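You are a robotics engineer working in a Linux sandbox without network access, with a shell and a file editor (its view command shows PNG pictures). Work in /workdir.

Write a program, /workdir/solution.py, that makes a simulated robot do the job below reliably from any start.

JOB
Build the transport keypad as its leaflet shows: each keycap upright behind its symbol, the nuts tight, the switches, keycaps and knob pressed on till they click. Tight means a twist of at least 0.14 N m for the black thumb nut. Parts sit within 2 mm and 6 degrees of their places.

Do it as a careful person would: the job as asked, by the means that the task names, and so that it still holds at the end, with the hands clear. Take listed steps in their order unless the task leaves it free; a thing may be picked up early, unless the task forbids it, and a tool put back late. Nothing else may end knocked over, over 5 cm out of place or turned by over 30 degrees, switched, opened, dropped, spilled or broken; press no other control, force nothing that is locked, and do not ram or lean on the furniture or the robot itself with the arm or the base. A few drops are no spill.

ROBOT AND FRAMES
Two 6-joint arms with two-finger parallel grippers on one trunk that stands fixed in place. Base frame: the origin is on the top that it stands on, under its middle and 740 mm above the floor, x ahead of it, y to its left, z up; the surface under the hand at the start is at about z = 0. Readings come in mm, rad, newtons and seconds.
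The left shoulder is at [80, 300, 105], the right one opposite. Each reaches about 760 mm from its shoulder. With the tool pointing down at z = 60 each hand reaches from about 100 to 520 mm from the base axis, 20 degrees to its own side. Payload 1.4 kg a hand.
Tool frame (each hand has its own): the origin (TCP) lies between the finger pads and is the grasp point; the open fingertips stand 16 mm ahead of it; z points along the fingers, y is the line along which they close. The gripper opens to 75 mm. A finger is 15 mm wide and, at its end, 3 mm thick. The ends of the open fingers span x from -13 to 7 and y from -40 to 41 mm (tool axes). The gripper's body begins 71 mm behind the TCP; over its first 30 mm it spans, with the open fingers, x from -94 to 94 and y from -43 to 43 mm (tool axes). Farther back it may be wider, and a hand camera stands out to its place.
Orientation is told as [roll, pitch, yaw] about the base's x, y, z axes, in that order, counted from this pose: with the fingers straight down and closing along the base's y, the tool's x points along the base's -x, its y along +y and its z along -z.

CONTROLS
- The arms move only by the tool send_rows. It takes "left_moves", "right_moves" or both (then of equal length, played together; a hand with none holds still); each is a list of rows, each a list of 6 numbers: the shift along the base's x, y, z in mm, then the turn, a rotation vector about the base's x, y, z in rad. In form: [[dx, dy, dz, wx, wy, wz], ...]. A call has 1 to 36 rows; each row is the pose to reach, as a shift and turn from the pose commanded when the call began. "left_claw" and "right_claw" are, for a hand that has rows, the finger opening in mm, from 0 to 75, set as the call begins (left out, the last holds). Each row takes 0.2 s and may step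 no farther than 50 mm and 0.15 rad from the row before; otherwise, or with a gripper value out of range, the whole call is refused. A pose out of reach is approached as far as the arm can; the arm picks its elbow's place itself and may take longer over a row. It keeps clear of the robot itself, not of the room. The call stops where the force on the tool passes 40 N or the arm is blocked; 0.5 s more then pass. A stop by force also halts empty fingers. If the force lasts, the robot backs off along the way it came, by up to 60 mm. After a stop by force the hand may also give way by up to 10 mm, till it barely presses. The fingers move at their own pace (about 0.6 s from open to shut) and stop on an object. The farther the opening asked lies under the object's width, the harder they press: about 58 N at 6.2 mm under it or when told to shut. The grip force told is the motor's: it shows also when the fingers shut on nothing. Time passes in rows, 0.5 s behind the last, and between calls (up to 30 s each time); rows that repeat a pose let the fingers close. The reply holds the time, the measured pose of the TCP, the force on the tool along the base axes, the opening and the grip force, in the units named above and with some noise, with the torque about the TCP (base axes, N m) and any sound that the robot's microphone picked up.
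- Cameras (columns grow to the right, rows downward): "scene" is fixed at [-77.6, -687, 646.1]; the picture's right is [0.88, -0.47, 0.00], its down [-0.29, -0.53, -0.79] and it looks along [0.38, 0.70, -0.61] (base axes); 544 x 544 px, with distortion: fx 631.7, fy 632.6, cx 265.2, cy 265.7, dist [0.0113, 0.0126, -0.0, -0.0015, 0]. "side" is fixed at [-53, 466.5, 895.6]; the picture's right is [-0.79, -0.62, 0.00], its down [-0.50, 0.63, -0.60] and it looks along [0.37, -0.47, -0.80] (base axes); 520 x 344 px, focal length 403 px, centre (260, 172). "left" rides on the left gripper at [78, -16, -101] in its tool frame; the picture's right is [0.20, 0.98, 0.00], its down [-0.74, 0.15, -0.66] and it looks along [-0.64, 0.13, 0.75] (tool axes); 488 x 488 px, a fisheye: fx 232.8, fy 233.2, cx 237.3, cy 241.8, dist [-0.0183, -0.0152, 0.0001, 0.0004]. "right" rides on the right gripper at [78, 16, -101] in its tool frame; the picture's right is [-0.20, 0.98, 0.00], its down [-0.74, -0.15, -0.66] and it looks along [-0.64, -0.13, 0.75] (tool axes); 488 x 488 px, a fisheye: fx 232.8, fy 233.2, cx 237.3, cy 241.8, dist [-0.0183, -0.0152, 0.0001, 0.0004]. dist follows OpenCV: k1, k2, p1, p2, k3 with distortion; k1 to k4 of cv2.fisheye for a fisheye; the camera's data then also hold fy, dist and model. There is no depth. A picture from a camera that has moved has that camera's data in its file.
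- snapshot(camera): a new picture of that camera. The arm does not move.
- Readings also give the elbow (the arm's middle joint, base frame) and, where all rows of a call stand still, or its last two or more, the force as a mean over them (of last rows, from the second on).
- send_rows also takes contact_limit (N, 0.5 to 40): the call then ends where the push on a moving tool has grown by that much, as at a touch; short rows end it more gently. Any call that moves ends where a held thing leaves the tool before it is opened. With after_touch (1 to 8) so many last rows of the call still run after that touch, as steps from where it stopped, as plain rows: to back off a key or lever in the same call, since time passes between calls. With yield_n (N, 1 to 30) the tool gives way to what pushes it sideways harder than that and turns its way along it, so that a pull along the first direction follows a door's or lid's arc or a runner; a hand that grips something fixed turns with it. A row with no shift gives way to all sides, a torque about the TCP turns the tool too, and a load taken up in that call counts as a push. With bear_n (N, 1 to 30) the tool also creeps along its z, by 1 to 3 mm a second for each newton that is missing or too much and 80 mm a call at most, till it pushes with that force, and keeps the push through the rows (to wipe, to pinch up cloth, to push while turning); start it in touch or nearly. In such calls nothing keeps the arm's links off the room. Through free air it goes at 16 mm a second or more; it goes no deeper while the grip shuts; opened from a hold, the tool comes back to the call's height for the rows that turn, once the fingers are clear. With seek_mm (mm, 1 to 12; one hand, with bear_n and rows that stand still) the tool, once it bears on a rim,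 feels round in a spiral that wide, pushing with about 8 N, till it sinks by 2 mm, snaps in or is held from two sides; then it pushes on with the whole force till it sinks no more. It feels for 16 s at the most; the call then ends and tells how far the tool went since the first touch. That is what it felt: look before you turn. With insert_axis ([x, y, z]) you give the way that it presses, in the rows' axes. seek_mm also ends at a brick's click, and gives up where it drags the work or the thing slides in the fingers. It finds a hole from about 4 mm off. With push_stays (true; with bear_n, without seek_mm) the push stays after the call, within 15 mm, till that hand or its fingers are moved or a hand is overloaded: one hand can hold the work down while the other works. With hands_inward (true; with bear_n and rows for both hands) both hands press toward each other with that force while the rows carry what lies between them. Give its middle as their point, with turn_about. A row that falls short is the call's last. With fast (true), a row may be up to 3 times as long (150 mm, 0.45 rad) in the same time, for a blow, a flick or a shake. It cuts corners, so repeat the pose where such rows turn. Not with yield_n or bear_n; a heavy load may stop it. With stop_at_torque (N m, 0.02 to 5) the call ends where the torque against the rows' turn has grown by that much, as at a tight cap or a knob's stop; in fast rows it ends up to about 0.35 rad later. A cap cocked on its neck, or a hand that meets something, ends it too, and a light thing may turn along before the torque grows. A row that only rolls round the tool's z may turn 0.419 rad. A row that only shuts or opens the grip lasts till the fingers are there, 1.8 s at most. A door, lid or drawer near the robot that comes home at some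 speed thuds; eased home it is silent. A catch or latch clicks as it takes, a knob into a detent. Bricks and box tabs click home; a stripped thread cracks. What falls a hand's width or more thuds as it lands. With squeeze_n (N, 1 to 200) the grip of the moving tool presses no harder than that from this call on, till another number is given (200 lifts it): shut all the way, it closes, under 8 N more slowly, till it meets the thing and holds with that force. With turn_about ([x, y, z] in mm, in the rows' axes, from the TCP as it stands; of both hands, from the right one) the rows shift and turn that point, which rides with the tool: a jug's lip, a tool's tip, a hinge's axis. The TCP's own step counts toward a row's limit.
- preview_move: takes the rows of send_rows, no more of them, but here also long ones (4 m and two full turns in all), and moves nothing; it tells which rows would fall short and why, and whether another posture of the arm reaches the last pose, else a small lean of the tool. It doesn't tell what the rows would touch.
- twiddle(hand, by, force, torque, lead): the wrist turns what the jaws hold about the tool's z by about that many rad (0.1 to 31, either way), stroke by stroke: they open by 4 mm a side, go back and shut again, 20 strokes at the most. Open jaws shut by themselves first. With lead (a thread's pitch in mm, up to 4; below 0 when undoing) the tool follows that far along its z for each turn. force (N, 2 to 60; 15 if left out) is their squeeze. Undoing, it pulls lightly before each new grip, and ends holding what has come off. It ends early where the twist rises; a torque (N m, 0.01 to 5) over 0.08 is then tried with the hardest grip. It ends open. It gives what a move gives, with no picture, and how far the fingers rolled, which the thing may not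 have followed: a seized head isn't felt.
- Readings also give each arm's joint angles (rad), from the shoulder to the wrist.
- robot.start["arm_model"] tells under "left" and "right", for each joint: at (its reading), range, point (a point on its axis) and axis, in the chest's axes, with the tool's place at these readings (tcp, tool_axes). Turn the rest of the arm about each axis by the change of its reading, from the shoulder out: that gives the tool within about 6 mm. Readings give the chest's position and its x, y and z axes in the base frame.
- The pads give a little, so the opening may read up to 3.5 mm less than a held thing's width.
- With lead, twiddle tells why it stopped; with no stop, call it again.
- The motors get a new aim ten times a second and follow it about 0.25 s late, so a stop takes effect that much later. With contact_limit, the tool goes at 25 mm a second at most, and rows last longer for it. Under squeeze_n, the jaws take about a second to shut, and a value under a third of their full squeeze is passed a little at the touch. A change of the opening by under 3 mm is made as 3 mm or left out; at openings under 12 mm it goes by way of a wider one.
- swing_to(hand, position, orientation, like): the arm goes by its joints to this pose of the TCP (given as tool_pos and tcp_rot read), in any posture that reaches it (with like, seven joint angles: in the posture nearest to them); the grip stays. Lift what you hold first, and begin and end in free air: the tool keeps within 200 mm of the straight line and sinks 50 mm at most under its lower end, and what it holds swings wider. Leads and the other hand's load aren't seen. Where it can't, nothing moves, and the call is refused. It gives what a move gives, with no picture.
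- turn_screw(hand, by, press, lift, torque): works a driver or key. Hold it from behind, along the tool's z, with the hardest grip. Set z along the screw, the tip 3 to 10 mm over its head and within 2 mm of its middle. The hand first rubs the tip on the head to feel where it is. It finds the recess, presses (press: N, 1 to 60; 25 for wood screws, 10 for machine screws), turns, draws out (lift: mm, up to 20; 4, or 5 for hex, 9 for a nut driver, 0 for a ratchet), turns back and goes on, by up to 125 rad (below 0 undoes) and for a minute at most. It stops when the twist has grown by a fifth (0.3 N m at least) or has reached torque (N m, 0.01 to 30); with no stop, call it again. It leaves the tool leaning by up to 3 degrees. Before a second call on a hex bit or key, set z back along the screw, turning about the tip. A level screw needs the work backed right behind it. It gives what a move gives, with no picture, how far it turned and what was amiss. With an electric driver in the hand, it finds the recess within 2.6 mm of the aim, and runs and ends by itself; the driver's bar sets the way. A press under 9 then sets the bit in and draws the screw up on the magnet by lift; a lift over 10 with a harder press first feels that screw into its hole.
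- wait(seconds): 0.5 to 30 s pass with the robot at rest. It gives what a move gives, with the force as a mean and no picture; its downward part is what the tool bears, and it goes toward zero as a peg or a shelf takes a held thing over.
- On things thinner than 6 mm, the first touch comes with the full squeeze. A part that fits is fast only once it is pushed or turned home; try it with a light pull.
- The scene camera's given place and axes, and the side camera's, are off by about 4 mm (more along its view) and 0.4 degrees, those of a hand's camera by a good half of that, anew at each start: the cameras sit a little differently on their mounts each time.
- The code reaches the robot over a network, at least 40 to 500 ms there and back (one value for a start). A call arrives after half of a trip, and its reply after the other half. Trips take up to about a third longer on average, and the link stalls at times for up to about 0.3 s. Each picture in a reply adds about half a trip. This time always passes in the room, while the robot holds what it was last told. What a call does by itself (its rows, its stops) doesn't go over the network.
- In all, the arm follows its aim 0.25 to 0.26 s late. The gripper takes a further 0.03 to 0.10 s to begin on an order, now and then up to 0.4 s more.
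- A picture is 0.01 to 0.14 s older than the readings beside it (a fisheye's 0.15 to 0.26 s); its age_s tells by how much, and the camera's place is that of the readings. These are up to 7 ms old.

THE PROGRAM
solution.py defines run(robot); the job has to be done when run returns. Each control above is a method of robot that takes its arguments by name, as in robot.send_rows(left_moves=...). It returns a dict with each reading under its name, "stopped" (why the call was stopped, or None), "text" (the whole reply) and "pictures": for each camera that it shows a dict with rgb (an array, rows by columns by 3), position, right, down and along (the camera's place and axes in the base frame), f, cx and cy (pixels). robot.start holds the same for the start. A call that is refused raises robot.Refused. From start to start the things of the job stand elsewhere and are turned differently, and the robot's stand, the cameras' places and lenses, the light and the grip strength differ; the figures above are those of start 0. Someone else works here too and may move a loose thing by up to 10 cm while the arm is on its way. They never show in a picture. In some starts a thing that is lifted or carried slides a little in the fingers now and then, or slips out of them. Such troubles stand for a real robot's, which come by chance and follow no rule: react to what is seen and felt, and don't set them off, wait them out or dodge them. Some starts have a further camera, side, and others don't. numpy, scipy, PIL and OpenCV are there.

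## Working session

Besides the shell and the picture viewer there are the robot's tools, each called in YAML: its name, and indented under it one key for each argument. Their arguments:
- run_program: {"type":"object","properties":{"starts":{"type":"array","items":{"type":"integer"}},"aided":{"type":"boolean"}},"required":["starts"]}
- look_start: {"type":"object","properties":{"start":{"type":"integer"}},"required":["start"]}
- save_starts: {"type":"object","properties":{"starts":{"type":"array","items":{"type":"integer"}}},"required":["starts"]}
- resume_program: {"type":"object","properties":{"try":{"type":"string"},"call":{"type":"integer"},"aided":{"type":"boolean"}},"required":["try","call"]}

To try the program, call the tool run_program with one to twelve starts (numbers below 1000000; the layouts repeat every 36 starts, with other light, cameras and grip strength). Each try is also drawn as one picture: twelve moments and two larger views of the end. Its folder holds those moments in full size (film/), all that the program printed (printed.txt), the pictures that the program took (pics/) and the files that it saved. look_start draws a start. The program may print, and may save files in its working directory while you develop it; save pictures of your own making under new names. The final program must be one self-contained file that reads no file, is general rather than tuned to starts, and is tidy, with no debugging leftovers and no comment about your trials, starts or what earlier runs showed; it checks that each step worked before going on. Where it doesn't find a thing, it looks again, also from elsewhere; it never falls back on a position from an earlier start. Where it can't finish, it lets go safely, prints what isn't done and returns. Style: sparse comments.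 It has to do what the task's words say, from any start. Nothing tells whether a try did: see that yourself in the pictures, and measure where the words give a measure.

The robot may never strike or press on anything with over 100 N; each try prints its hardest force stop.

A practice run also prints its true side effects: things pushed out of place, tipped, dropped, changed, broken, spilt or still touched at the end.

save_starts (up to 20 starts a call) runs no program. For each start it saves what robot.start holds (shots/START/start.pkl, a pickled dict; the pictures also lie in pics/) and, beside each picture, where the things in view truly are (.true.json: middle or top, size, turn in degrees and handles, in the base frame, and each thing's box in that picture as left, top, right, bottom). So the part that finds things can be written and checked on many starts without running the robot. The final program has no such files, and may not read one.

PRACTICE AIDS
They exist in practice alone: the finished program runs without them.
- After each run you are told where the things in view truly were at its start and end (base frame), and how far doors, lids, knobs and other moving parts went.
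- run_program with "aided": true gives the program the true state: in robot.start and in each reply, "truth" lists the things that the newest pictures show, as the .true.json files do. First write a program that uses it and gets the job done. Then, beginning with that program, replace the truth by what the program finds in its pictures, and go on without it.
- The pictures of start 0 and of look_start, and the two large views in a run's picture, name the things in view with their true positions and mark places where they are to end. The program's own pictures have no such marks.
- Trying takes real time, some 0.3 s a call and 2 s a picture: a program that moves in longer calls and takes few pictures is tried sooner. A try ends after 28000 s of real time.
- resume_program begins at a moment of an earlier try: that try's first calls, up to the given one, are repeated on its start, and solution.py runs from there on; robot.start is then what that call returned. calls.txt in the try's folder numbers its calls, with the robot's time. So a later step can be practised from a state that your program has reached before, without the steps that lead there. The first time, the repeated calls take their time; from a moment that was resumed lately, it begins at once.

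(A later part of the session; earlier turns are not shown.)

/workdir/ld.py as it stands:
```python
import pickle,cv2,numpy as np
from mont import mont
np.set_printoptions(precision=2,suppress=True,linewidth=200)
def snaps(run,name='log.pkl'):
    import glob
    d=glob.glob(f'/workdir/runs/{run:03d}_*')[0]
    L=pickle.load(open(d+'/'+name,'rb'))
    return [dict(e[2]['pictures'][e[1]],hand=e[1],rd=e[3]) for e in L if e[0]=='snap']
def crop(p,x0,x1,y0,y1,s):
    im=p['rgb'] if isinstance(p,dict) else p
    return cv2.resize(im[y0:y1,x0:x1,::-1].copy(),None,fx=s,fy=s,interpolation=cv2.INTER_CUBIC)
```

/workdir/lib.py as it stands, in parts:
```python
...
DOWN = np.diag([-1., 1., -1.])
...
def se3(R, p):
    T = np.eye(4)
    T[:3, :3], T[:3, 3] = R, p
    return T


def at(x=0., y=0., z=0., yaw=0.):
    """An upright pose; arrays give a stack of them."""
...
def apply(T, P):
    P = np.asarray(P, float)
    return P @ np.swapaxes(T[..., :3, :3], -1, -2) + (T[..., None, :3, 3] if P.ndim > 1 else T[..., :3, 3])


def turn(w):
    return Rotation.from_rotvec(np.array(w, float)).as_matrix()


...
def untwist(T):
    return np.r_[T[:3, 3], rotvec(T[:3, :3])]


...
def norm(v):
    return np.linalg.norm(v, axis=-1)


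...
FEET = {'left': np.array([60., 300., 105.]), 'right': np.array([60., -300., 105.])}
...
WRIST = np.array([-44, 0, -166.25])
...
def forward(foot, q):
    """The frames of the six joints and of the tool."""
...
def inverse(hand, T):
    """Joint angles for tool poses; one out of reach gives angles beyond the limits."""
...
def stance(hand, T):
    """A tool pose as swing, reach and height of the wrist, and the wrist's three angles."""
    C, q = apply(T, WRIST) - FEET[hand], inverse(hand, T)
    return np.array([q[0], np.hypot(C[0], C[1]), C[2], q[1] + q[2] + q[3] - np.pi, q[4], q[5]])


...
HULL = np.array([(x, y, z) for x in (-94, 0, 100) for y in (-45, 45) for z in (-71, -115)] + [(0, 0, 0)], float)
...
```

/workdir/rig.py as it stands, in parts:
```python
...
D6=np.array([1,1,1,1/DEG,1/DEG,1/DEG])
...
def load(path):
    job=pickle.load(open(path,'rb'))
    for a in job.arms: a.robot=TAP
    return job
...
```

```bash
cd /workdir && cat dev_drop.py dev_full.py rig.py show.py sub.py
```

```text
import sys; sys.path.insert(0,'/workdir')
from rig import *
import rig
def truth(job,tag):
    r=job.working.robot.snapshot(camera=job.working.name)
    return [t for t in r.get('truth',[]) if max(t['size'])<40]
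def body(job):
    job.survey()
    rng=np.random.default_rng(int(job.trays[0].T[0,3]*10))
    found=[]
    parts=[job.nuts[0],job.nuts[1],job.knob,*[job.caps[i] for i in rng.permutation(7)[:5]],*job.switches[:5]]
    for part in parts:
      try:
        if part.T is None: continue
        f=part.lies[1];waist={'nut':8.3,'switch':6,'knob':8}.get(part.kind,4)
        part.rest(fallen(part.lies[0].shape,f.widths[0],waist,0,part.lies[0].turns if part.kind in('nut','knob') else 4))
        for _ in range(2):
            place=job.turning_place(part)
            if place is None: raise Setback('no place')
            cost,arm,grip,spin=job.best_grip(part,job.tipping,place)
            if np.isfinite(cost): break
            job.move_to(part,place)
        if np.isinf(cost): raise Setback('no grip')
        job.pick(arm,part,grip)
        place=place@part.onward@spin;h=rng.choice([0,0,25,45])
        job.travel(arm,up(place,max(20,h))@inv(part.T));job.look(arm)
        if not h: say('lowered',arm.lower(place@inv(part.T),5,2))
        job.release(arm,place,LYING)
        p=part.pose[:3,3]*(1,1,0)+(0,0,12);part.lose()
        for roll in(0,-1.2,1.2):
            v=job.visit(p,roll,[arm]);v.see(min(job.trays,key=lambda t:norm(t.T[:3,3]-p)))
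            T=truth(job,0);t=min(T,key=lambda t:norm(np.array(t['centre'])-p)+500*(part.kind not in t['name']));v.rec['truth']=t;v.rec['kind']=part.kind;v.rec['C']=v.camera;v.rec['cast']=arm.cast
            if not roll and part.kind in t['name']: p=np.array(t['centre'],float);say('DROPPED',part.kind,h,t['name'],t['centre'],t['size'],t.get('yaw'),t.get('tilt'))
        say('at',p)
        part.rest(part.lies[0]);part.put(at(*p[:2],job.ground(*p[:2])),LYING)
      except Setback as e:
        say('!!',e);job.working.ease(15)
        with contextlib.suppress(Setback): job.put_back()
    job.leave()
def run(robot): dev(robot,body)
import sys; sys.path.insert(0,'/workdir')
from rig import *
def body(job):
    try: job.build()
    except (Stuck,Setback) as e: say('STUCK',e);print('STUCK',e)
    else: say('BUILT');print('BUILT')
    job.leave()
def run(robot): dev(robot,body)
# development harness: logging, overlays, checkpoints
import os
os.environ['OMP_NUM_THREADS']=os.environ['OPENBLAS_NUM_THREADS']='1'
import sys,pickle,time,traceback;sys.path.insert(0,'/workdir')
import lib
from lib import *
cv2.setNumThreads(1)
D6=np.array([1,1,1,1/DEG,1/DEG,1/DEG])
np.set_printoptions(precision=2,suppress=True,linewidth=220)
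class Tap:
    limit=2700;over=False
    def __init__(s,robot): s.r=robot;s.start=robot.start;s.n=0;s.Refused=robot.Refused;s.log=[('start',{},robot.start)];s.f=open('out.txt','w');s.t=0
    def __getattr__(s,k):
        def call(**kw):
            if s.t>s.limit and not s.over: s.over=True;raise Stuck('dev time limit')
            r=getattr(s.r,k)(**kw);s.n+=1;s.log.append((k,kw,{a:b for a,b in r.items() if a!='pictures'}));s.t=r.get('time',s.t);return r
        return call
    def say(s,*a): print('[%d t%.0f]'%(s.n,s.t),*['%.2f'%x if isinstance(x,float) else x*D6 if isinstance(x,np.ndarray) and x.shape==(6,) else x for x in a],file=s.f,flush=True)
TAP=None
def say(*a): TAP.say(*a)
def extra(r): return [l for l in r['text'].split('\n') if not l.startswith(('left_','right_','time','chest','right joints','left joints','stops so far'))]
def hook():
    fit=View.fit;init=View.__init__;see=View.see
    def init2(s,arm,things,pic=None):
        init(s,arm,things,pic);s.drawn=[];s.n=TAP.n
        s.rec=dict(n=s.n,q=arm.q.copy(),play=arm.play.copy(),width=arm.width,name=arm.name,read=arm.read,drawn=s.drawn,pic={k:v for k,v in s.pic.__dict__.items() if k not in('rgb','gradient','ids')},lens=arm.lens,C=s.camera,cast=arm.cast,all=[],held=arm.held and arm.held.kind)
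        b=cv2.imencode('.png',s.pic.rgb.astype(np.uint8))[1].tobytes();f=open('pngs.bin','ab' if VIEWS else 'wb');s.rec['at']=(f.tell(),len(b));f.write(b);f.close();VIEWS.append(s.rec)
    def fit2(s,th):
        t0=time.process_time();H,f=fit(s,th);Z=inv(s.camera)@th.pose
        if sys._getframe(1).f_code.co_name=='trial': return H,f
        say('  fit',th.kind,'%.2f %d s%d'%(f.score,f.count,f.surprise),untwist(inv(Z)@f.T),'sd',np.sqrt(np.diag(H@s.arm.belief.P@H.T))[:3],'%.2fs'%(time.process_time()-t0))
        s.drawn.append((th.kind,f.T,f.score,f.count));s.rec.update(lens=s.arm.lens,C=s.camera,cast=s.arm.cast,all=[(t.kind,inv(s.camera)@t.pose) for t in s.things if t.known])
        return H,f
    View.fit=fit2;View.__init__=init2
    lib.note=lambda *a:say('#',*a)
def tap(robot):
    global TAP
    TAP=Tap(robot)
    take=Arm.take
    def take2(s,r):
        take(s,r);P=s.pose;k,kw,_=TAP.log[-1]
        o={a.split('_')[-1]:round(b,1) for a,b in kw.items() if 'moves' not in a};n=len(kw.get(s.name+'_moves',[]))
        say(s.name[0],n,o or '',P[:3,3].round(1),'y%.1f t%.1f'%(yaw_of(P@se3(DOWN,(0,0,0)))/DEG,tilt_of(P)/DEG),'F',np.round(r.get(s.name+'_mean force',r[s.name+'_force']),1),'Tz',r[s.name+'_ft_torque'][2],'w',s.width,r[s.name+'_grip_force'],*extra(r));return r
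    Arm.take=take2;hook()
    lib.print=lambda *a:say('!!',*a)
    for name in('pick','set_down','fit_on','find','screw','set_base','move_to','inspect','tip_over'):
        def wrap_(f,name=name):
            def g(s,*a,**k):
                say('==',name,*[getattr(x,'kind',getattr(x,'name',untwist(x) if isinstance(x,np.ndarray) else str(x).replace('np.int64',''))) for x in a],'cpu%.0f'%time.process_time());return f(s,*a,**k)
            return g
        setattr(Job,name,wrap_(getattr(Job,name)))
    return TAP
VIEWS=[]
def finish(job=None):
    if job:
        for t in job.things: say('END',t.kind,untwist(t.pose) if t.known else None,getattr(t,'done',''))
    say('cpu%.0f'%time.process_time())
    pickle.dump(VIEWS,open('views.pkl','wb'))
    pickle.dump(TAP.log,open('calls.pkl','wb'))
def save(name,job):
    for a in job.arms: a.robot=None
    pickle.dump(job,open(name+'.pkl','wb'));say('CHECKPOINT',name)
    for a in job.arms: a.robot=TAP
def load(path):
    job=pickle.load(open(path,'rb'))
    for a in job.arms: a.robot=TAP
    return job
def dev(robot,body):
    robot=tap(robot);job=None
    try: job=Job(robot);body(job)
    except Exception: say('CRASH',traceback.format_exc());print(traceback.format_exc()[-300:])
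    finally: finish(job)
# show.py RUN[:START] n1 n2 ... : overlays of the fits in the views taken at those calls
from viz import *
import sys,glob
def shape_of(kind):
    if kind in CAPS: return cap_shape(*CAPS[kind])
    return tray_shape((-70,70) if kind=='rack' else ()) if kind in('rack','tray') else getattr(lib,kind+'_shape')()
def run_dir(run):
    a=str(run).split(':')
    return sorted(glob.glob(f'/workdir/runs/{int(a[0]):03d}_'+('start'+a[1] if a[1:] else '*')))[0]
def load_views(run,only=None):
    V=pickle.load(open(run_dir(run)+'/views.pkl','rb'))
    for v in V:
        p=Picture.__new__(Picture);p.__dict__.update(v['pic']);v['pic']=p
        if only is None or v['n'] in only:
            if 'png' not in v: v['png']=np.fromfile(run_dir(run)+'/pngs.bin',np.uint8,v['at'][1],offset=v['at'][0])
            p.rgb=cv2.imdecode(v['png'],1).astype(np.float32)
    return V
if __name__=='__main__':
    a=sys.argv[1:];s=2;box=(0,488,0,400);cols=2;plain=False
    while a[0][0]=='-':
        o=a.pop(0)
        if o=='-z': s=4;box=(160,320,130,290);cols=3
        if o=='-s': s=1.3;cols=3
        if o=='-p': plain=True
    V={v['n']:v for v in load_views(a[0],[int(n) for n in a[1:]])};ims=[]
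    for n in a[1:]:
        v=V[int(n)];kinds=[d[0] for d in v['drawn']]
        ims.append(draw(v['pic'],[] if plain else [(shape_of(d[0]),d[1]) for d in v['drawn']],s,box,[(fingers(v['width'],1.2),inv(v['lens']))]+[(shape_of(k),T) for k,T in v['all'] if k not in kinds]))
    mont(ims,'/workdir/v/a.png',min(cols,len(ims)),labels=a[1:])
def sub(f,*pairs):
    s=open('/workdir/src/'+f).read()
    for a,b in zip(pairs[::2],pairs[1::2]):
        assert s.count(a)==1,(f,a,s.count(a))
        s=s.replace(a,b)
    open('/workdir/src/'+f,'w').write(s)
def between(f,a,b,new):
    s=open('/workdir/src/'+f).read()
    i=s.index(a);j=s.index(b,i) if b else len(s)
    open('/workdir/src/'+f,'w').write(s[:i]+new+s[j:])
```

```bash
cd /workdir && grep -h 'DROPPED\|!!\|CRASH\|lowered' runs/023_*/out.txt runs/022_*/out.txt | cut -c1-170; nproc; cat viz.py mont.py
```

```text
[60 t124] DROPPED nut 45 black thumb nut [358.0, -179.0, 19.0] [22.0, 22.0, 13.0] 30.00 90
[86 t165] lowered -0.06
[92 t173] DROPPED nut 0 black thumb nut [358.0, -242.0, 19.0] [22.0, 22.0, 13.0] 180.00 90
[112 t203] lowered 0.14
[140 t248] DROPPED grey 25 grey keycap [202.0, -191.0, 13.0] [18.0, 18.0, 10.0] 150.00 180
[161 t284] lowered -0.89
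[167 t292] DROPPED white 0 white keycap [256.0, -324.0, 16.0] [18.0, 18.0, 10.0] -120.00 101
[190 t327] lowered 0.40
[203 t352] !! the way was blocked
[205 t357] !! the way was blocked
[225 t384] lowered -0.54
[231 t391] DROPPED switch 0 key switch [237.0, 437.0, 16.0] [16.0, 16.0, 15.0] 88.00 72
[253 t422] lowered -0.37
[259 t430] DROPPED switch 0 key switch [256.0, 377.0, 16.0] [16.0, 16.0, 15.0] -2.00 72
[280 t466] DROPPED switch 45 key switch [251.0, 238.0, 16.0] [16.0, 16.0, 15.0] -91.00 72
[301 t497] lowered -0.98
[307 t505] DROPPED switch 0 key switch [256.0, 316.0, 16.0] [16.0, 16.0, 15.0] -122.00 72
[328 t535] lowered -0.45
[334 t543] DROPPED switch 0 key switch [170.0, 158.0, 8.0] [16.0, 16.0, 15.0] -91.00 72
[54 t116] DROPPED nut 25 black thumb nut [367.0, -192.0, 19.0] [22.0, 22.0, 13.0] 30.00 90
[81 t154] lowered 0.30
[87 t162] DROPPED nut 0 black thumb nut [369.0, -132.0, 19.0] [22.0, 22.0, 13.0] 31.00 90
[107 t192] lowered 0.71
[127 t228] !! the way was blocked
[137 t244] !! the yellow slipped out
[199 t350] lowered -0.78
[205 t358] DROPPED green 0 green keycap [247.0, -275.0, 16.0] [18.0, 18.0, 10.0] 121.00 101
[229 t397] DROPPED switch 25 key switch [283.0, 476.0, 16.0] [16.0, 16.0, 15.0] -31.00 72
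[249 t433] DROPPED switch 45 key switch [283.0, 476.0, 16.0] [16.0, 16.0, 15.0] -31.00 72
[270 t467] lowered -0.34
[276 t476] DROPPED switch 0 key switch [281.0, 280.0, 16.0] [16.0, 16.0, 15.0] 60.00 72
[296 t510] DROPPED switch 45 key switch [282.0, 359.0, 16.0] [16.0, 16.0, 15.0] -61.00 72
[309 t535] !! the way was blocked
[57 t124] lowered -0.81
[63 t132] DROPPED nut 0 black thumb nut [327.0, -164.0, 19.0] [22.0, 22.0, 13.0] -178.00 90
[83 t170] DROPPED nut 45 black thumb nut [370.0, -223.0, 19.0] [22.0, 22.0, 13.0] -179.00 90
[110 t209] lowered 0.01
[159 t291] lowered -1.00
[165 t299] DROPPED grey 0 grey keycap [230.0, -225.0, 16.0] [18.0, 18.0, 10.0] 0.00 101
[185 t337] DROPPED white 45 white keycap [274.0, -352.0, 13.0] [18.0, 18.0, 10.0] 98.00 0
[208 t371] lowered -0.47
[234 t418] DROPPED blue 25 blue keycap [273.0, -252.0, 16.0] [18.0, 18.0, 10.0] -47.00 101
[243 t437] !! the switch is not where it was
[245 t443] !! the way was blocked
[247 t449] !! the way was blocked
[254 t463] !! the way was blocked
[257 t471] !! the way was blocked
[55 t120] lowered 0.08
[61 t129] DROPPED nut 0 black thumb nut [354.0, -180.0, 19.0] [22.0, 22.0, 13.0] 31.00 90
[89 t166] lowered -0.90
[95 t174] DROPPED nut 0 black thumb nut [357.0, -242.0, 19.0] [22.0, 22.0, 13.0] 180.00 90
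[115 t206] lowered 0.01
[121 t214] DROPPED knob 0 white keycap [290.0, -327.0, 13.0] [18.0, 18.0, 10.0] -105.00 0
[128 t230] !! the way was blocked
[173 t316] !! the way was blocked
[174 t332] !! the way was blocked
[175 t347] !! the way was blocked
[175 t347] CRASH Traceback (most recent call last):
[52 t107] !! something is in the way of the fingers
[73 t138] DROPPED nut 45 black thumb nut [411.0, -203.0, 15.0] [22.0, 22.0, 13.0] 179.00 0
[82 t158] !! the knob lies otherwise than thought
[85 t167] !! the white lies otherwise than thought
[88 t178] !! the blue is not where it was
[90 t181] !! the yellow lies otherwise than thought
[93 t193] !! the red is not where it was
[96 t204] !! the green lies otherwise than thought
[111 t229] lowered -0.60
[117 t237] DROPPED switch 0 key switch [286.0, 461.0, 16.0] [16.0, 16.0, 15.0] -30.00 72
[138 t272] lowered -1.27
[144 t280] DROPPED switch 0 key switch [145.0, 462.0, 8.0] [16.0, 16.0, 15.0] 0.00 72
[165 t316] lowered -1.37
[171 t324] DROPPED switch 0 key switch [281.0, 282.0, 16.0] [16.0, 16.0, 15.0] 63.00 72
[191 t356] lowered -1.03
[197 t364] DROPPED switch 0 key switch [288.0, 361.0, 16.0] [16.0, 16.0, 15.0] -59.00 72
[215 t390] !! something is in the way of the fingers
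2
from ld import *
import lib
from lib import *
def draw(pic,items,s=3,box=None,others=()):
    im=cv2.resize(np.clip(pic.rgb[...,::-1],0,255).astype(np.uint8),None,fx=s,fy=s,interpolation=cv2.INTER_CUBIC)
    U=[]
    for n,(shape,T) in enumerate(items):
        try: P=contour(pic,shape,T,list(others)+[x for m,x in enumerate(items) if m!=n],step=1.5)[0]
        except Exception as e: continue
        uv=(pic.pixel(apply(T,P))+0.5)*s-0.5;U.append(uv)
        for u in uv: cv2.circle(im,(int(u[0]*8),int(u[1]*8)),5,[(0,255,255),(255,0,255),(255,255,0),(0,0,255)][n%4],-1,cv2.LINE_AA,3)
    if box is None and U and len(np.vstack(U)):
        U=np.vstack(U);a=np.maximum(U.min(0)-8*s,0).astype(int);b=(U.max(0)+8*s).astype(int)
        return im[a[1]:b[1],a[0]:b[0]]
    if box is None: return im
    return im[int(box[2]*s):int(box[3]*s),int(box[0]*s):int(box[1]*s)]
D6=np.array([1,1,1,1/DEG,1/DEG,1/DEG])
import cv2,numpy as np,sys,os
def mont(files,out,cols,scale=1,labels=None):
    ims=[]
    for i,f in enumerate(files):
        im=cv2.imread(f) if isinstance(f,str) else f
        if im is None: continue
        if scale!=1: im=cv2.resize(im,None,fx=scale,fy=scale,interpolation=cv2.INTER_CUBIC if scale>1 else cv2.INTER_AREA)
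        im=im.copy()
        cv2.putText(im,str(labels[i]) if labels else (f[-28:] if isinstance(f,str) else str(i)),(3,14),0,0.45,(0,255,255),1)
        ims.append(im)
    H=max(i.shape[0] for i in ims);W=max(i.shape[1] for i in ims)
    rows=(len(ims)+cols-1)//cols
    M=np.zeros((rows*H,cols*W,3),np.uint8)
    for k,im in enumerate(ims):
        M[k//cols*H:k//cols*H+im.shape[0],k%cols*W:k%cols*W+im.shape[1]]=im
    cv2.imwrite(out,M)
if __name__=='__main__':
    mont(sys.argv[4:],sys.argv[1],int(sys.argv[2]),float(sys.argv[3]))
```

```bash
cd /workdir && f() { awk -v a=$2 -v b=$3 '{n=substr($1,2)+0} n>=a&&n<=b' runs/$1/out.txt | grep -v '  fit' | cut -c1-${4:-260}; }; f 023_start289 192 210; echo; f 023_start297 110 140
```

```text
[192 t330] r 4 {'claw': 30.8} [ 253.9 -285.8   32.9] y-119.8 t32.4 F [-0.3  0.2  0.1] Tz 0.00 w 30.80 0.20
[193 t332] r 5  [ 250.  -285.9   53.7] y-120.2 t31.4 F [ 0.2  0.1 -0.9] Tz -0.01 w 30.80 0.00
[193 t332] # route 8.25 8.25 30 500
[194 t337] r 21 {'claw': 75.0} [ 284.4 -272.8   86.7] y6.4 t1.4 F [-0.9 -0.2 -0.6] Tz -0.01 w 74.80 0.10
[196 t337] # route 9.00 9.00 30 500
[197 t340] r 13 {'claw': 75.0} [ 274.5 -298.2   87.8] y-61.0 t0.4 F [ 1.6 -0.1  0.5] Tz -0.02 w 74.80 0.00
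[199 t340] # route 9.00 9.00 30 500
[200 t346] r 22 {'claw': 75.0} [ 267.3 -253.6   87.9] y74.5 t0.3 F [-0.5 -0.3 -0.1] Tz -0.01 w 74.80 0.00
[202 t346] at [ 262.3  -276.01   12.  ]
[202 t346] == pick right green ((3), (2)) cpu35
[202 t346] # route -26.67 -22.85 85 230
[203 t352] r 29 {'claw': 31.5} [ 189.8 -291.6   49.9] y-77.1 t25.8 F [-0.1 -0.4  0. ] Tz 0.04 w 33.40 0.10 right hand out of reach, approached as far as the arm can: row 23 (row 23: the arm would meet the robot's body; short by 3.0 mm and 0.175 rad)
[203 t352] !! the way was blocked
[204 t354] r 6  [ 180.1 -278.9   67.9] y-43.7 t18.1 F [ 0.9 -1.8  0.8] Tz -0.01 w 33.40 0.10
[204 t354] == pick right blue ((2), (2)) cpu35
[204 t354] # route -35.59 -15.35 85 230
[205 t357] r 27 {'claw': 31.5} [ 167.9 -279.7   51.6] y-8.6 t12.5 F [ 0.  -0.9  0.2] Tz -0.05 w 33.40 0.10 right hand out of reach, approached as far as the arm can: row 7 (row 7: the arm would meet the robot's body; short by 3.0 mm and 0.157 rad)
[205 t357] !! the way was blocked
[206 t358] r 16  [ 167.9 -279.7   51.6] y-8.5 t12.6 F [-0.8  0.1 -0.3] Tz -0.03 w 33.40 0.00 right hand out of reach, approached as far as the arm can: row 1 (row 1: the arm would meet the robot's body; short by 8.0 mm and 0.052 rad)
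[206 t358] == pick left switch ((0), (2)) cpu36
[206 t358] # route -18.16 -18.16 85 230
[207 t362] r 10  [ 276.  -299.5  112. ] y-0.3 t0.6 F [-1.4 -0.3 -0.9] Tz -0.01 w 33.40 0.10
[207 t362] # route 1.68 1.68 30 500
[208 t364] l 10 {'claw': 29.0} [231.7 413.7  49.1] y33.7 t31.8 F [-2.  -1.3 -0. ] Tz 0.04 w 29.40 0.00
[209 t364] # unlike switch [0.15]
[210 t366] l 5  [231.3 413.2  36.8] y33.7 t32.0 F [0.2 0.  0.2] Tz -0.01 w 29.40 0.00

[110 t196] r 5  [ 401.1 -266.8   55. ] y-90.1 t33.0 F [ 0.2  0.2 -1. ] Tz -0.02 w 45.00 0.00
[110 t196] # route 9.00 9.00 30 500
[111 t200] r 18 {'claw': 75.0} [ 408.  -253.6   88.6] y7.6 t11.1 F [-0.   0.2 -0.3] Tz -0.01 w 75.00 0.10
[113 t200] # route 9.00 9.00 30 500
[114 t204] r 13 {'claw': 75.0} [ 414.3 -271.7   89.8] y-59.6 t0.8 F [-0.3  0.4  0.1] Tz 0.02 w 75.00 0.00
[116 t204] # route 9.00 9.00 30 500
[117 t210] r 22 {'claw': 75.0} [ 407.  -231.7   87.9] y76.0 t0.3 F [ 0.2 -0.2  0.1] Tz -0.01 w 75.00 0.10
[119 t210] at [ 400.   -252.34   12.  ]
[119 t210] == pick right yellow ((0), (2)) cpu30
[119 t210] # route 3.51 3.51 30 230
[120 t218] r 32 {'claw': 31.5} [ 257.4 -228.3   47.6] y-91.5 t31.7 F [1.  0.2 0.3] Tz 0.01 w 33.00 0.00
[121 t218] # unlike yellow [0.17]
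[122 t220] r 5  [ 258.4 -229.5   33.6] y-92.3 t31.9 F [ 1.  -0.8  0.7] Tz 0.06 w 33.00 0.00
[124 t221] r 1  [ 259.  -229.5   26.6] y-92.0 t32.0 F [0.7 0.2 0.7] Tz 0.02 w 33.00 0.10
[125 t222] r 1  [ 258.  -229.3   25.5] y-92.2 t32.0 F [ 0.4 -0.7  1. ] Tz 0.04 w 33.00 0.10
[126 t224] r 6 {'n': 30, 'claw': 0.0} [ 257.9 -229.1   25.6] y-92.1 t32.0 F [-0.3  0.   0.2] Tz -0.01 w 16.90 28.40
[126 t224] # grip yellow -0.60 [-0.03 -0.41 -0.09 -0.16  0.01  0.01]
[126 t224] # route 1.48 1.48 30 500
[127 t228] r 29  [ 217.3 -230.8   61.2] y-3.0 t36.7 F [ 0.2  0.4 -0.3] Tz -0.03 w 16.90 28.20 right hand out of reach, approached as far as the arm can: row 15 (row 15: the arm would meet the robot's body; short by 2.0 mm and 0.157 rad)
[127 t228] !! the way was blocked
[128 t232] r 14  [ 173.1 -233.9   64.7] y-95.0 t35.5 F [ 0.8 -0.5 -0.1] Tz -0.01 w 16.90 28.50
[128 t232] == set_down right [ 258.64 -220.63    8.03    0.      0.    -92.12] cpu31
[128 t232] # route 0.80 0.80 30 500
[129 t233] r 16  [ 173.4 -232.5   63.7] y-102.5 t35.6 F [ 1.4 -0.5 -0.6] Tz -0.01 w 16.90 28.60 right hand out of reach, approached as far as the arm can: row 2 (row 2: the arm would meet the robot's body; short by 1.0 mm and 0.087 rad)
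[129 t233] == pick right blue ((0), (2)) cpu31
[129 t233] # route 0.03 0.03 30 500
[130 t235] r 7 {'claw': 31.5} [ 241.  -207.1   65.3] y-103.6 t35.7 F [-0.5 -0.2 -0.2] Tz 0.01 w 31.90 0.10
[131 t235] # unlike blue [0.1]
[132 t237] r 8  [ 286.6 -204.6   43. ] y-98.0 t33.8 F [-2.   0.6 -0.3] Tz 0.00 w 31.90 0.10
[134 t239] r 3  [ 327.2 -202.5   26.9] y-93.0 t32.3 F [ 0.3 -0.6  0.8] Tz 0.00 w 31.90 0.10
[135 t240] r 1  [ 327.9 -202.9   25.2] y-92.7 t32.3 F [-1.4  0.   0.1] Tz 0.02 w 31.90 0.20
[136 t241] r 1  [ 329.5 -203.2   25.3] y-92.5 t32.3 F [0.5 0.1 0.7] Tz -0.02 w 31.90 0.10
[137 t244] r 6 {'n': 30, 'claw': 0.0} [ 331.6 -204.4   25.3] y-92.1 t31.7 F [ 0.1 -0.2 -0.2] Tz 0.00 w 0.00 0.10
[137 t244] !! the yellow slipped out
[138 t245] r 3  [ 332.3 -204.8   43.9] y-92.1 t31.7 F [-0.3  0.9 -1.6] Tz 0.04 w 0.00 0.00
[138 t245] == pick right red ((1), (2)) cpu32
[138 t245] # route 9.00 9.00 85 500
[139 t254] r 36 {'claw': 31.5} [ 322.5 -155.6   92. ] y133.1 t25.1 F [ 0.4 -0.5  0.4] Tz -0.04 w 31.90 0.10
[140 t256] r 9 {'claw': 31.5} [ 325.9 -121.6   55.6] y158.5 t31.5 F [ 0.1 -0.4  0.9] Tz 0.01 w 31.90 0.00
```

```bash
cd /workdir && f() { awk -v a=$2 -v b=$3 '{n=substr($1,2)+0} n>=a&&n<=b' runs/$1/out.txt | grep -v '  fit' | cut -c1-${4:-260}; }; f 023_start301 236 260; echo; f 023_start297 303 312
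```

```text
[237 t423] # route 9.00 9.00 30 500
[238 t429] r 22 {'claw': 75.0} [ 277.3 -228.7   91.5] y80.8 t0.2 F [-0.1 -0.4 -0.3] Tz 0.01 w 74.80 0.10
[240 t429] at [ 273. -252.   16.]
[240 t429] == pick left switch ((3), (3)) cpu36
[240 t429] # route 9.00 9.00 30 500
[241 t433] r 14  [ 276.2 -298.5  128.7] y0.5 t0.3 F [-0.9  0.3 -0.9] Tz 0.04 w 74.80 0.00
[241 t433] # route 0.84 0.84 30 500
[242 t437] l 17 {'claw': 29.0} [226.9 369.7  47.3] y92.0 t41.5 F [ 1.  -0.5  0.4] Tz 0.01 w 29.30 0.10
[243 t437] # unlike switch [inf]
[243 t437] !! the switch is not where it was
[244 t439] l 3  [226.1 369.5  59.4] y92.0 t41.3 F [-0.2  1.2 -1.7] Tz -0.04 w 29.30 0.10
[244 t439] == pick left switch ((3), (2)) cpu36
[244 t439] # route -17.10 -16.84 85 230
[245 t443] l 28 {'claw': 29.0} [195.4 340.8  53.3] y4.3 t35.7 F [-1.3  0.5  0.2] Tz 0.01 w 29.30 0.10 left hand out of reach, approached as far as the arm can: row 14 (row 14: the arm would meet the robot's body; short by 1.0 mm and 0.157 rad)
[245 t443] !! the way was blocked
[246 t447] l 14  [164.  360.7  70.9] y98.5 t36.9 F [ 1.8 -2.2  1.6] Tz 0.02 w 29.30 0.10
[246 t447] == pick left switch ((1), (2)) cpu37
[246 t447] # route -22.03 -21.80 85 230
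[247 t449] l 18 {'claw': 29.0} [147.1 337.6  46. ] y119.3 t23.4 F [ 0.2 -0.4  0.3] Tz 0.01 w 29.30 0.10 left hand out of reach, approached as far as the arm can: row 5 (row 5: the arm would meet the robot's body; short by 4.0 mm and 0.052 rad)
[247 t449] !! the way was blocked
[248 t450] l 11  [147.  337.6  46. ] y119.3 t23.4 F [0.6 0.3 0.1] Tz -0.02 w 29.30 0.00 left hand out of reach, approached as far as the arm can: row 1 (row 1: the arm would meet the robot's body; short by 5.0 mm and 0.052 rad)
[248 t450] == pick left switch ((1), (2)) cpu38
[248 t450] # route 7.59 7.59 54 500
[249 t454] l 14 {'claw': 29.0} [235.3 216.6  32.8] y91.7 t31.7 F [0.1 0.6 0.8] Tz 0.03 w 29.30 0.10
[250 t454] # unlike switch [0.14]
[251 t456] l 3  [237.  217.5  25.8] y91.6 t32.0 F [0.9 0.6 1.6] Tz -0.01 w 29.30 0.00
[253 t458] l 6 {'n': 40, 'claw': 0.0} [236.8 217.   25.8] y91.6 t32.2 F [0.5 0.7 0.8] Tz -0.04 w 14.80 32.50
[253 t458] # grip switch -0.20 [ 0.45 -0.67  0.   -0.19  0.2   0.03]
[253 t458] # route -17.33 -16.89 85 230
[254 t463] l 29  [198.9 216.5  56.4] y-1.1 t36.5 F [ 0.5  0.9 -1.2] Tz 0.00 w 14.80 32.50 left hand out of reach, approached as far as the arm can: row 15 (row 15: the arm would meet the robot's body; short by 1.0 mm and 0.07 rad)
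[254 t463] !! the way was blocked
[255 t466] l 13  [159.2 219.7  61.4] y82.6 t36.2 F [ 0.8  1.3 -1.2] Tz -0.03 w 14.80 32.80
[255 t466] == set_down left [236.34 210.15   7.99  -0.     0.     1.65] cpu39
[255 t466] # route -17.45 -17.05 85 230
[256 t468] l 17  [158.4 218.5  60.3] y93.2 t36.7 F [ 1.  -0.1  0.6] Tz -0.01 w 14.80 32.60 left hand out of reach, approached as far as the arm can: row 3 (row 3: the arm would meet the robot's body; short by 3.0 mm and 0.157 rad)
[256 t468] == pick left switch ((3), (2)) cpu39
[256 t468] # route 1.11 1.11 70 500
[257 t471] l 25 {'claw': 29.0} [114.6 230.1  74. ] y50.1 t27.3 F [-0.1  1.4  0.8] Tz -0.02 w 28.70 0.00 stopped in row 10 (left hand): the arm was blocked (arm near the robot's body); the commanded pose is now the measured one
[257 t471] !! the way was blocked
[258 t472] l 1  [113.3 230.2  87.5] y50.2 t27.2 F [-1.  -1.  -1.3] Tz 0.01 w 28.70 0.00
[258 t472] == set_down left [236.34 210.15   7.99  -0.     0.     1.65] cpu40
[258 t472] # route 3.13 3.13 30 500
[259 t475] l 11  [235.7 216.6  46.6] y91.0 t31.9 F [-0.5  0.   0.9] Tz 0.01 w 28.70 0.10

[303 t524] l 18 {'claw': 29.0} [214.1 438.   48.7] y178.7 t31.8 F [0.5 0.2 1.2] Tz -0.01 w 29.20 0.00
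[304 t524] # unlike switch [0.13]
[305 t526] l 5  [215.1 438.7  34.5] y179.5 t32.2 F [-1.1 -0.3  0.8] Tz -0.03 w 29.20 0.30
[307 t528] l 1  [215.3 438.2  25.4] y179.9 t32.1 F [-1.7  2.5  0.2] Tz -0.02 w 29.20 0.10
[308 t530] l 6 {'n': 40, 'claw': 0.0} [215.8 438.   25.4] y179.7 t32.3 F [-0.4  0.1  0.3] Tz -0.02 w 14.50 39.40
[308 t530] # grip switch -0.50 [ 0.38  0.04  0.37 -0.23  0.31 -0.24]
[308 t530] # route -20.92 -20.70 85 230
[309 t535] l 33  [194.7 395.1  47.8] y68.7 t36.6 F [-0.3  0.2  0.1] Tz 0.02 w 14.50 39.70 left hand out of reach, approached as far as the arm can: row 17 (row 17: the arm would meet the robot's body; short by 1.0 mm and 0.07 rad)
[309 t535] !! the way was blocked
[310 t538] l 14  [173.7 356.2  55.1] y128.6 t29.1 F [0.  1.2 0.9] Tz -0.02 w 14.50 39.50 left hand out of reach, approached as far as the arm can: row 11 (row 11: the arm would meet the robot's body; short by 5.0 mm and 0.175 rad)
[310 t538] == set_down left [222.46 438.02   8.     0.     0.    -0.6 ] cpu43
[310 t538] # route -21.15 -20.93 85 230
[311 t539] l 19  [173.7 356.2  55.1] y128.6 t29.1 F [ 0.1  0.6 -0.7] Tz -0.03 w 14.50 39.20 left hand out of reach, approached as far as the arm can: row 1 (row 1: the arm would meet the robot's body; short by 2.0 mm and 0.07 rad)
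[311 t539] == set_down left [222.46 438.02   8.     0.     0.    -0.6 ] cpu44
[311 t539] # route 6.90 6.90 30 500
[312 t540] l 4  [173.3 355.5  55.5] y128.9 t29.1 F [0.3 1.1 0.7] Tz -0.01 w 14.50 39.20
```

```bash
cd /workdir && grep -h -o 'out of reach, approached.*' runs/0{1,2}*/out.txt | sed 's/[0-9.]\+/N/g' | sort | uniq -c | sort -rn | head -12 | cut -c1-250; grep -c "robot's body" runs/0{1,2}*/out.txt | grep -v ':0'
cat > t42.py <<'E'
from rig import *
import glob
for d in sorted(glob.glob('runs/02[23]_*')):
    L=pickle.load(open(d+'/calls.pkl','rb'))
    for n,(k,kw,r) in enumerate(L):
        if 'out of reach' in r.get('text',''):
            h='left' if 'left_moves' in kw else 'right'
            rd=lambda r:se3(Rotation.from_euler('xyz', r[h+'_tcp_rot']).as_matrix() @ DOWN, r[h+'_tool_pos'])
            rows=np.array(kw[h+'_moves']);import re
            m=[int(x) for x in re.findall(r'row (\d+)',r['text'])]
            p0=rd(L[n-1][2]);p1=rd(r)
            ap=lambda T,w:se3(turn(w[3:])@T[:3,:3],T[:3,3]+w[:3])
            nx=L[n+1];out=''
            if h+'_moves' in nx[1] and 'out of reach' not in nx[2]['text']:
                w=np.array(nx[1][h+'_moves'][-1]);p2=rd(nx[2]);c=se3(turn(-w[3:])@p2[:3,:3],p2[:3,3]-w[:3])
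                out=('cmd-read',untwist(inv(p1)@c)*D6,'cmd-row',untwist(inv(ap(p0,rows[m[-1]-1]))@c)*D6)
            x,y,z=apply(p1,np.vstack([HULL,WRIST])).T
            print(d[5:],n,len(rows),m,'dt%.1f'%(r['time']-L[n-1][2]['time']),'body' in r['text'],r['stopped'],*out,'foot%.0f mast%.0f'%((np.hypot(x-60,abs(y)-300)-50).min(),(np.hypot(x,y)-45).min()),inverse(h,p1))
E
python3 t42.py
```

```text
     99 out of reach, approached as far as the arm can: row N (row N: the arm would meet the robot's body; short by N mm and N rad)
     33 out of reach, approached as far as the arm can: row N (row N: joint N at its end (N is at the shoulder); short by N mm and N rad) stops so far: N, the hardest at N N
      4 out of reach, approached as far as the arm can: row N (row N: joint N at its end (N is at the shoulder); short by N mm and N rad)
runs/017_start236/out.txt:85
runs/022_start289/out.txt:1
runs/023_start289/out.txt:3
runs/023_start297/out.txt:5
runs/023_start301/out.txt:6Traceback (most recent call last):
  File "/workdir/t42.py", line 11, in <module>
    p0=rd(L[n-1][2]);p1=rd(r)
  File "/workdir/t42.py", line 8, in <lambda>
    rd=lambda r:se3(Rotation.from_euler('xyz', r[h+'_tcp_rot']).as_matrix() @ DOWN, r[h+'_tool_pos'])
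                                               ~^^^^^^^^^^^^^^
KeyError: 'right_tcp_rot'
```

```bash
cd /workdir && sed -i "s/p0=rd(L\[n-1\]\[2\]);/p0=rd([l for l in L[:n] if h+'_tcp_rot' in l[2]][-1][2]);/; s/L\[n-1\]\[2\]\['time'\]/[l for l in L[:n] if 'time' in l[2]][-1][2]['time']/" t42.py && python3 t42.py; grep -h "joint . at its end" runs/02*/out.txt runs/01[6-9]*/out.txt | head -8 | cut -c1-230
```

```text
022_start289 128 29 [26, 26] dt7.1 True None cmd-read [ 2.03 -0.96 -0.4  -0.34  0.45  0.5 ] cmd-row [ 2.21 -3.11 -0.66  0.99 -0.79 -5.37] foot34 mast256 [-0.97 -0.2   2.55  1.19  0.53 -0.84]
022_start289 173 36 [20, 20] dt32.6 False None foot-9 mast220 [-0.47 -0.31  1.86  1.53 -0.03 -0.24]
022_start289 174 36 [1, 1] dt16.0 False None foot-13 mast219 [-0.47 -0.33  1.87  1.53 -0.03 -0.24]
[173 t316] l 36 {'claw': 31.5} [190.6 247.3 178.7] y-41.1 t0.3 F [0.8 0.  0.9] Tz 0.01 w 31.70 0.10 left hand out of reach, approached as far as the arm can: row 20 (row 20: joint 4 at its end (1 is at the shoulder); short by 28.0
[174 t332] l 36  [187.  249.2 178. ] y-41.3 t0.5 F [-0.5 -0.7 -0.4] Tz 0.01 w 31.70 0.10 left hand out of reach, approached as far as the arm can: row 1 (row 1: joint 4 at its end (1 is at the shoulder); short by 34.0 mm and 0.017
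[175 t347] l 36  [182.5 251.2 176.1] y-41.4 t0.4 F [0.7 0.  0.5] Tz 0.03 w 31.70 0.00 left hand out of reach, approached as far as the arm can: row 1 (row 1: joint 4 at its end (1 is at the shoulder); short by 37.0 mm and 0.017 ra
[526 t990] r 1  [294.2 -58.   49.6] y-75.1 t23.3 F [3.9 0.4 3.8] Tz 0.06 w 0.00 24.50 right hand out of reach, approached as far as the arm can: row 1 (row 1: joint 6 at its end (1 is at the shoulder); short by 2.0 mm and 0.105 ra
[308 t475] l 1  [306.4  14.2  44.5] y-18.9 t10.3 F [ 3.6 -4.8  1.3] Tz -0.04 w 13.20 36.30 left hand out of reach, approached as far as the arm can: row 1 (row 1: joint 4 at its end (1 is at the shoulder); short by 5.0 mm and 0.03
[309 t476] l 1  [306.2  14.1  44.6] y-18.9 t10.3 F [ 6.  -4.8  1.9] Tz -0.06 w 13.20 36.10 left hand out of reach, approached as far as the arm can: row 1 (row 1: joint 4 at its end (1 is at the shoulder); short by 5.0 mm and 0.03
[310 t477] l 1  [305.4  15.1  44.3] y-19.0 t10.6 F [ 5.  -4.8  2.4] Tz 0.05 w 13.20 36.30 left hand out of reach, approached as far as the arm can: row 1 (row 1: joint 4 at its end (1 is at the shoulder); short by 4.0 mm and 0.035
[311 t478] l 1  [305.4  15.5  44. ] y-18.9 t10.6 F [ 2.  -3.3  0.7] Tz 0.05 w 13.20 36.00 left hand out of reach, approached as far as the arm can: row 1 (row 1: joint 4 at its end (1 is at the shoulder); short by 5.0 mm and 0.035Traceback (most recent call last):
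  File "/workdir/t42.py", line 13, in <module>
    nx=L[n+1];out=''
       ~^^^^^
IndexError: list index out of range
```

```bash
cd /workdir && sed -i "s/nx=L\[n+1\]/nx=L[min(n+1,len(L)-1)]/" t42.py && python3 t42.py | cut -c1-250; python3 - <<'E'
import pickle
L=pickle.load(open('/workdir/runs/023_start297/calls.pkl','rb'))
print(L[127][2]['text']); print({k:v for k,v in L[127][2].items() if k!='text'}.keys())
E
```

```text
022_start289 128 29 [26, 26] dt7.1 True None cmd-read [ 2.03 -0.96 -0.4  -0.34  0.45  0.5 ] cmd-row [ 2.21 -3.11 -0.66  0.99 -0.79 -5.37] foot34 mast256 [-0.97 -0.2   2.55  1.19  0.53 -0.84]
022_start289 173 36 [20, 20] dt32.6 False None foot-9 mast220 [-0.47 -0.31  1.86  1.53 -0.03 -0.24]
022_start289 174 36 [1, 1] dt16.0 False None foot-13 mast219 [-0.47 -0.33  1.87  1.53 -0.03 -0.24]
022_start289 175 36 [1, 1] dt15.8 False None foot-17 mast218 [-0.47 -0.35  1.89  1.53 -0.03 -0.24]
023_start289 203 29 [23, 23] dt6.4 True None cmd-read [ 0.48  2.7   0.18 -0.46  0.49  0.69] cmd-row [ 2.83 -1.29  1.18  1.87 -0.63 -9.18] foot20 mast222 [-0.68 -0.27  2.51  1.14  0.39 -0.65]
023_start289 205 27 [7, 7] dt2.9 True None foot-24 mast204 [-0.06 -0.25  2.39  1.19  0.14 -0.07]
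023_start289 206 16 [1, 1] dt0.9 True None cmd-read [ 0.07  0.38  1.88 -0.1  -0.51  0.23] cmd-row [-2.32  7.32  2.16  1.4   0.29 -2.71] foot-24 mast205 [-0.06 -0.25  2.39  1.19  0.14 -0.07]
023_start297 127 29 [15, 15] dt3.6 True None cmd-read [-2.03  0.54 -1.29 -0.34  0.31 -0.88] cmd-row [-1.79  1.27  1.    0.22  0.33  8.24] foot-2 mast214 [-0.17 -0.16  2.38  1.08  0.67  0.18]
023_start297 129 16 [2, 2] dt1.1 True None cmd-read [-1.16 -4.06  1.07  0.47 -0.11  0.61] cmd-row [-2.23 -4.46  0.22  0.59 -0.42 -4.24] foot17 mast196 [-0.5  -0.3   2.59  1.31  0.52 -1.09]
023_start297 309 33 [17, 17] dt4.8 True None foot-11 mast290 [ 1.22 -0.3   2.51  0.9  -0.62 -0.03]
023_start297 310 14 [11, 11] dt2.9 True None foot10 mast272 [ 1.42 -0.5   2.63  1.15 -0.46  0.85]
023_start297 311 19 [1, 1] dt1.1 True None cmd-read [ 0.43  0.69 -0.39  0.04  0.07 -0.23] cmd-row [-0.74  0.98 -0.96  0.18 -0.06  3.41] foot10 mast272 [ 1.42 -0.5   2.63  1.15 -0.46  0.85]
023_start301 245 28 [14, 14] dt4.3 True None cmd-read [-4.46 -1.49 -1.54  0.58 -0.32  0.33] cmd-row [-3.14  1.63 -0.53 -0.24 -0.07 -9.74] foot-13 mast206 [-0.26 -0.17  2.4   1.1   0.57  0.45]
023_start301 247 18 [5, 5] dt2.4 True None foot19 mast240 [ 0.23 -0.54  2.52  1.35  0.35  1.96]
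023_start301 248 11 [1, 1] dt0.9 True None cmd-read [ 0.36  1.07 -0.2  -0.66 -0.34 -0.45] cmd-row [ 2.03 -3.35 -2.84  0.35  2.6   0.04] foot19 mast240 [ 0.23 -0.54  2.52  1.35  0.35  1.96]
023_start301 254 29 [15, 15] dt4.1 True None cmd-read [-1.68 -1.18 -0.59  0.44 -0.02  0.77] cmd-row [-1.06 -0.18  0.6  -0.1  -0.1  -3.43] foot-6 mast200 [ 0.1  -0.26  2.45  0.98 -0.65 -0.1 ]
023_start301 256 17 [3, 3] dt1.7 True None cmd-read [ 61.61  -6.61  24.45  41.23   0.65 -67.95] cmd-row [ 59.78   5.41  23.16  40.6    3.84 -58.78] foot19 mast182 [ 0.47 -0.36  2.64  1.23 -0.53  1.08]
time: 228.1
left_tool_pos: [279.6, 297.5, 127.8]
left_tcp_rot: [0.011, 0.002, -0.01]
left_force: [0.7, -0.3, 0.1]
left_ft_torque: [0.01, 0.0, -0.03]
left_width: 75.0
left_grip_force: 0.1
left_joint angles: [0.017, -0.031, 0.0, 1.847, 1.328, 1.581, 0.009]
left_elbow: [72.2, 300.1, 368.9]
right_tool_pos: [208.9, -226.1, 66.4]
right_tcp_rot: [0.686, 0.042, -0.025]
right_force: [0.2, 0.4, -0.3]
right_ft_torque: [-0.01, 0.08, -0.03]
right_width: 16.9
right_grip_force: 28.2
right_joint angles: [-0.164, -0.161, 0.0, 2.377, 1.079, 0.899, -0.18]
right_elbow: [38.3, -296.1, 366.0]
right hand out of reach, approached as far as the arm can: row 15 (row 15: the arm would meet the robot's body; short by 2.0 mm and 0.157 rad)
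right joints allow a turn about the tool's z of: [2.094, 0.0]
chest position: [-0.1, 0.1, 105.0]
chest axes: [[1.0, 0.0, 0.0], [0.0, 1.0, 0.0], [0.0, 0.0, 1.0]]
dict_keys(['stopped', 'time', 'left_tool_pos', 'left_tcp_rot', 'left_force', 'left_ft_torque', 'left_width', 'left_grip_force', 'left_joint angles', 'left_elbow', 'right_tool_pos', 'right_tcp_rot', 'right_force', 'right_ft_torque', 'right_width', 'right_grip_force', 'right_joint angles', 'right_elbow', 'right hand out of reach, approached as far as the arm can', "right joints allow a turn about the tool's z of", 'chest position', 'chest axes', 'truth'])
```

```bash
cd /workdir && cat > t43.py <<'E'
from rig import *
import glob
def seg(P,a,b):
    t=np.clip((P-a)@(b-a)/((b-a)@(b-a)),0,1);return norm(P-a-t[:,None]*(b-a))
G=np.array([(x,y,z) for x in(-94,94) for y in(-20,20) for z in(-71,-100)]+[(112,0,-102),(96,0,-84),(100,0,-130)],float)
rows=[]
for d in sorted(glob.glob('runs/02[123]_*'))+glob.glob('runs/017_start236'):
    L=pickle.load(open(d+'/calls.pkl','rb'))
    for n,(k,kw,r) in enumerate(L):
        if k!='send_rows': continue
        h='left' if 'left_moves' in kw else 'right'
        T=se3(Rotation.from_euler('xyz', r[h+'_tcp_rot']).as_matrix() @ DOWN, r[h+'_tool_pos'])
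        q=inverse(h,T);F=forward(at(*FEET[h]),q);P=apply(T,G)
        rows.append((d[5:],n,'body' in r['text'],stance(h,T)[1],seg(P,F[1][:3,3],F[2][:3,3]).min(),seg(P,FEET[h]*(1,1,0),FEET[h]).min(),seg(P,F[2][:3,3],F[3][:3,3]).min(),seg(P,np.zeros(3),np.array([0,0,900.])).min(),q))
last=None
for r in rows:
    if r[2] and (last is None or abs(last-r[3])>1): print(r[0],r[1],np.array(r[3:8]).round(0),r[8]);last=r[3]
A=np.array([r[3:8] for r in rows if not r[2]])
print(np.percentile(A,[0,0.1,0.5,1,5],axis=0))
E
python3 t43.py
```

```text
022_start289 128 [156. 121. 132. 128. 324.] [-0.97 -0.2   2.55  1.19  0.53 -0.84]
023_start289 203 [162.  94. 113. 134. 281.] [-0.68 -0.27  2.51  1.14  0.39 -0.65]
023_start289 205 [178.  12.  41. 128. 274.] [-0.06 -0.25  2.39  1.19  0.14 -0.07]
023_start297 127 [198.  29.  58. 133. 279.] [-0.17 -0.16  2.38  1.08  0.67  0.18]
023_start297 129 [133.  75.  89. 136. 261.] [-0.5  -0.3   2.59  1.31  0.52 -1.09]
023_start297 309 [177.  30.  45. 138. 326.] [ 1.22 -0.3   2.51  0.9  -0.62 -0.03]
023_start297 310 [123. 110. 126. 135. 344.] [ 1.42 -0.5   2.63  1.15 -0.46  0.85]
023_start301 245 [193.  29.  47. 133. 275.] [-0.26 -0.17  2.4   1.1   0.57  0.45]
023_start301 247 [118.  94. 106. 136. 311.] [ 0.23 -0.54  2.52  1.35  0.35  1.96]
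023_start301 254 [185.  31.  50. 135. 266.] [ 0.1  -0.26  2.45  0.98 -0.65 -0.1 ]
023_start301 256 [125.  82.  91. 136. 247.] [ 0.47 -0.36  2.64  1.23 -0.53  1.08]
023_start301 257 [144. 103. 126. 131. 205.] [ 0.08 -0.33  2.48  1.38 -0.27  0.77]
017_start236 570 [208.  72.  92. 150. 152.] [ 1.2  -0.33  2.41  0.65 -0.01 -0.09]
017_start236 571 [209.  72.  92. 150. 153.] [ 1.19 -0.32  2.41  0.65 -0.01 -0.09]
017_start236 595 [197.  69.  88. 149. 145.] [ 1.24 -0.38  2.47  0.61 -0.06 -0.15]
017_start236 638 [196.  68.  87. 149. 145.] [ 1.24 -0.39  2.46  0.62 -0.06 -0.15]
017_start236 659 [163.  54.  73. 146. 156.] [ 1.28 -0.55  2.52  0.72 -0.18 -0.35]
017_start236 684 [165.  52.  71. 147. 157.] [ 1.27 -0.53  2.5   0.74 -0.16 -0.34]
017_start236 706 [163.  51.  70. 148. 161.] [ 1.22 -0.56  2.52  0.72 -0.1  -0.28]
017_start236 730 [166.  54.  72. 148. 159.] [ 1.23 -0.54  2.52  0.71 -0.1  -0.28]
017_start236 754 [164.  52.  72. 149. 163.] [ 1.21 -0.55  2.51  0.72 -0.08 -0.3 ]
017_start236 777 [162.  51.  71. 149. 166.] [ 1.2  -0.56  2.52  0.72 -0.07 -0.29]
017_start236 803 [164.  53.  72. 149. 169.] [ 1.19 -0.55  2.52  0.71 -0.07 -0.3 ]
017_start236 825 [160.  52.  71. 149. 168.] [ 1.19 -0.57  2.53  0.71 -0.08 -0.31]
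017_start236 849 [165.  54.  73. 149. 170.] [ 1.17 -0.54  2.52  0.71 -0.05 -0.28]
017_start236 873 [162.  52.  72. 149. 168.] [ 1.19 -0.56  2.52  0.71 -0.06 -0.29]
017_start236 897 [161.  53.  71. 149. 168.] [ 1.18 -0.58  2.53  0.69 -0.06 -0.28]
017_start236 920 [160.  52.  70. 149. 169.] [ 1.18 -0.58  2.53  0.7  -0.05 -0.28]
017_start236 993 [170.  90. 106. 143. 157.] [ 1.32 -0.5   2.53  0.7  -0.27 -0.68]
017_start236 1017 [155. 100. 109. 136. 153.] [ 1.42 -0.58  2.63  0.6  -0.43 -0.76]
017_start236 1041 [156.  95. 106. 138. 156.] [ 1.42 -0.59  2.62  0.6  -0.41 -0.71]
017_start236 1065 [161.  91. 104. 140. 159.] [ 1.38 -0.55  2.59  0.64 -0.36 -0.69]
017_start236 1093 [162.  87. 101. 143. 161.] [ 1.33 -0.55  2.58  0.64 -0.28 -0.64]
017_start236 1229 [178.  67.  86. 149. 163.] [ 1.22 -0.46  2.51  0.66 -0.08 -0.35]
[[117.38  25.24  44.    87.39  22.14]
 [121.75  40.7   58.7   94.21  50.11]
 [144.91  47.85  66.6   98.77  52.58]
 [153.39  52.13  70.59 104.04  56.05]
 [165.17  81.44  98.9  125.76  75.8 ]]
```

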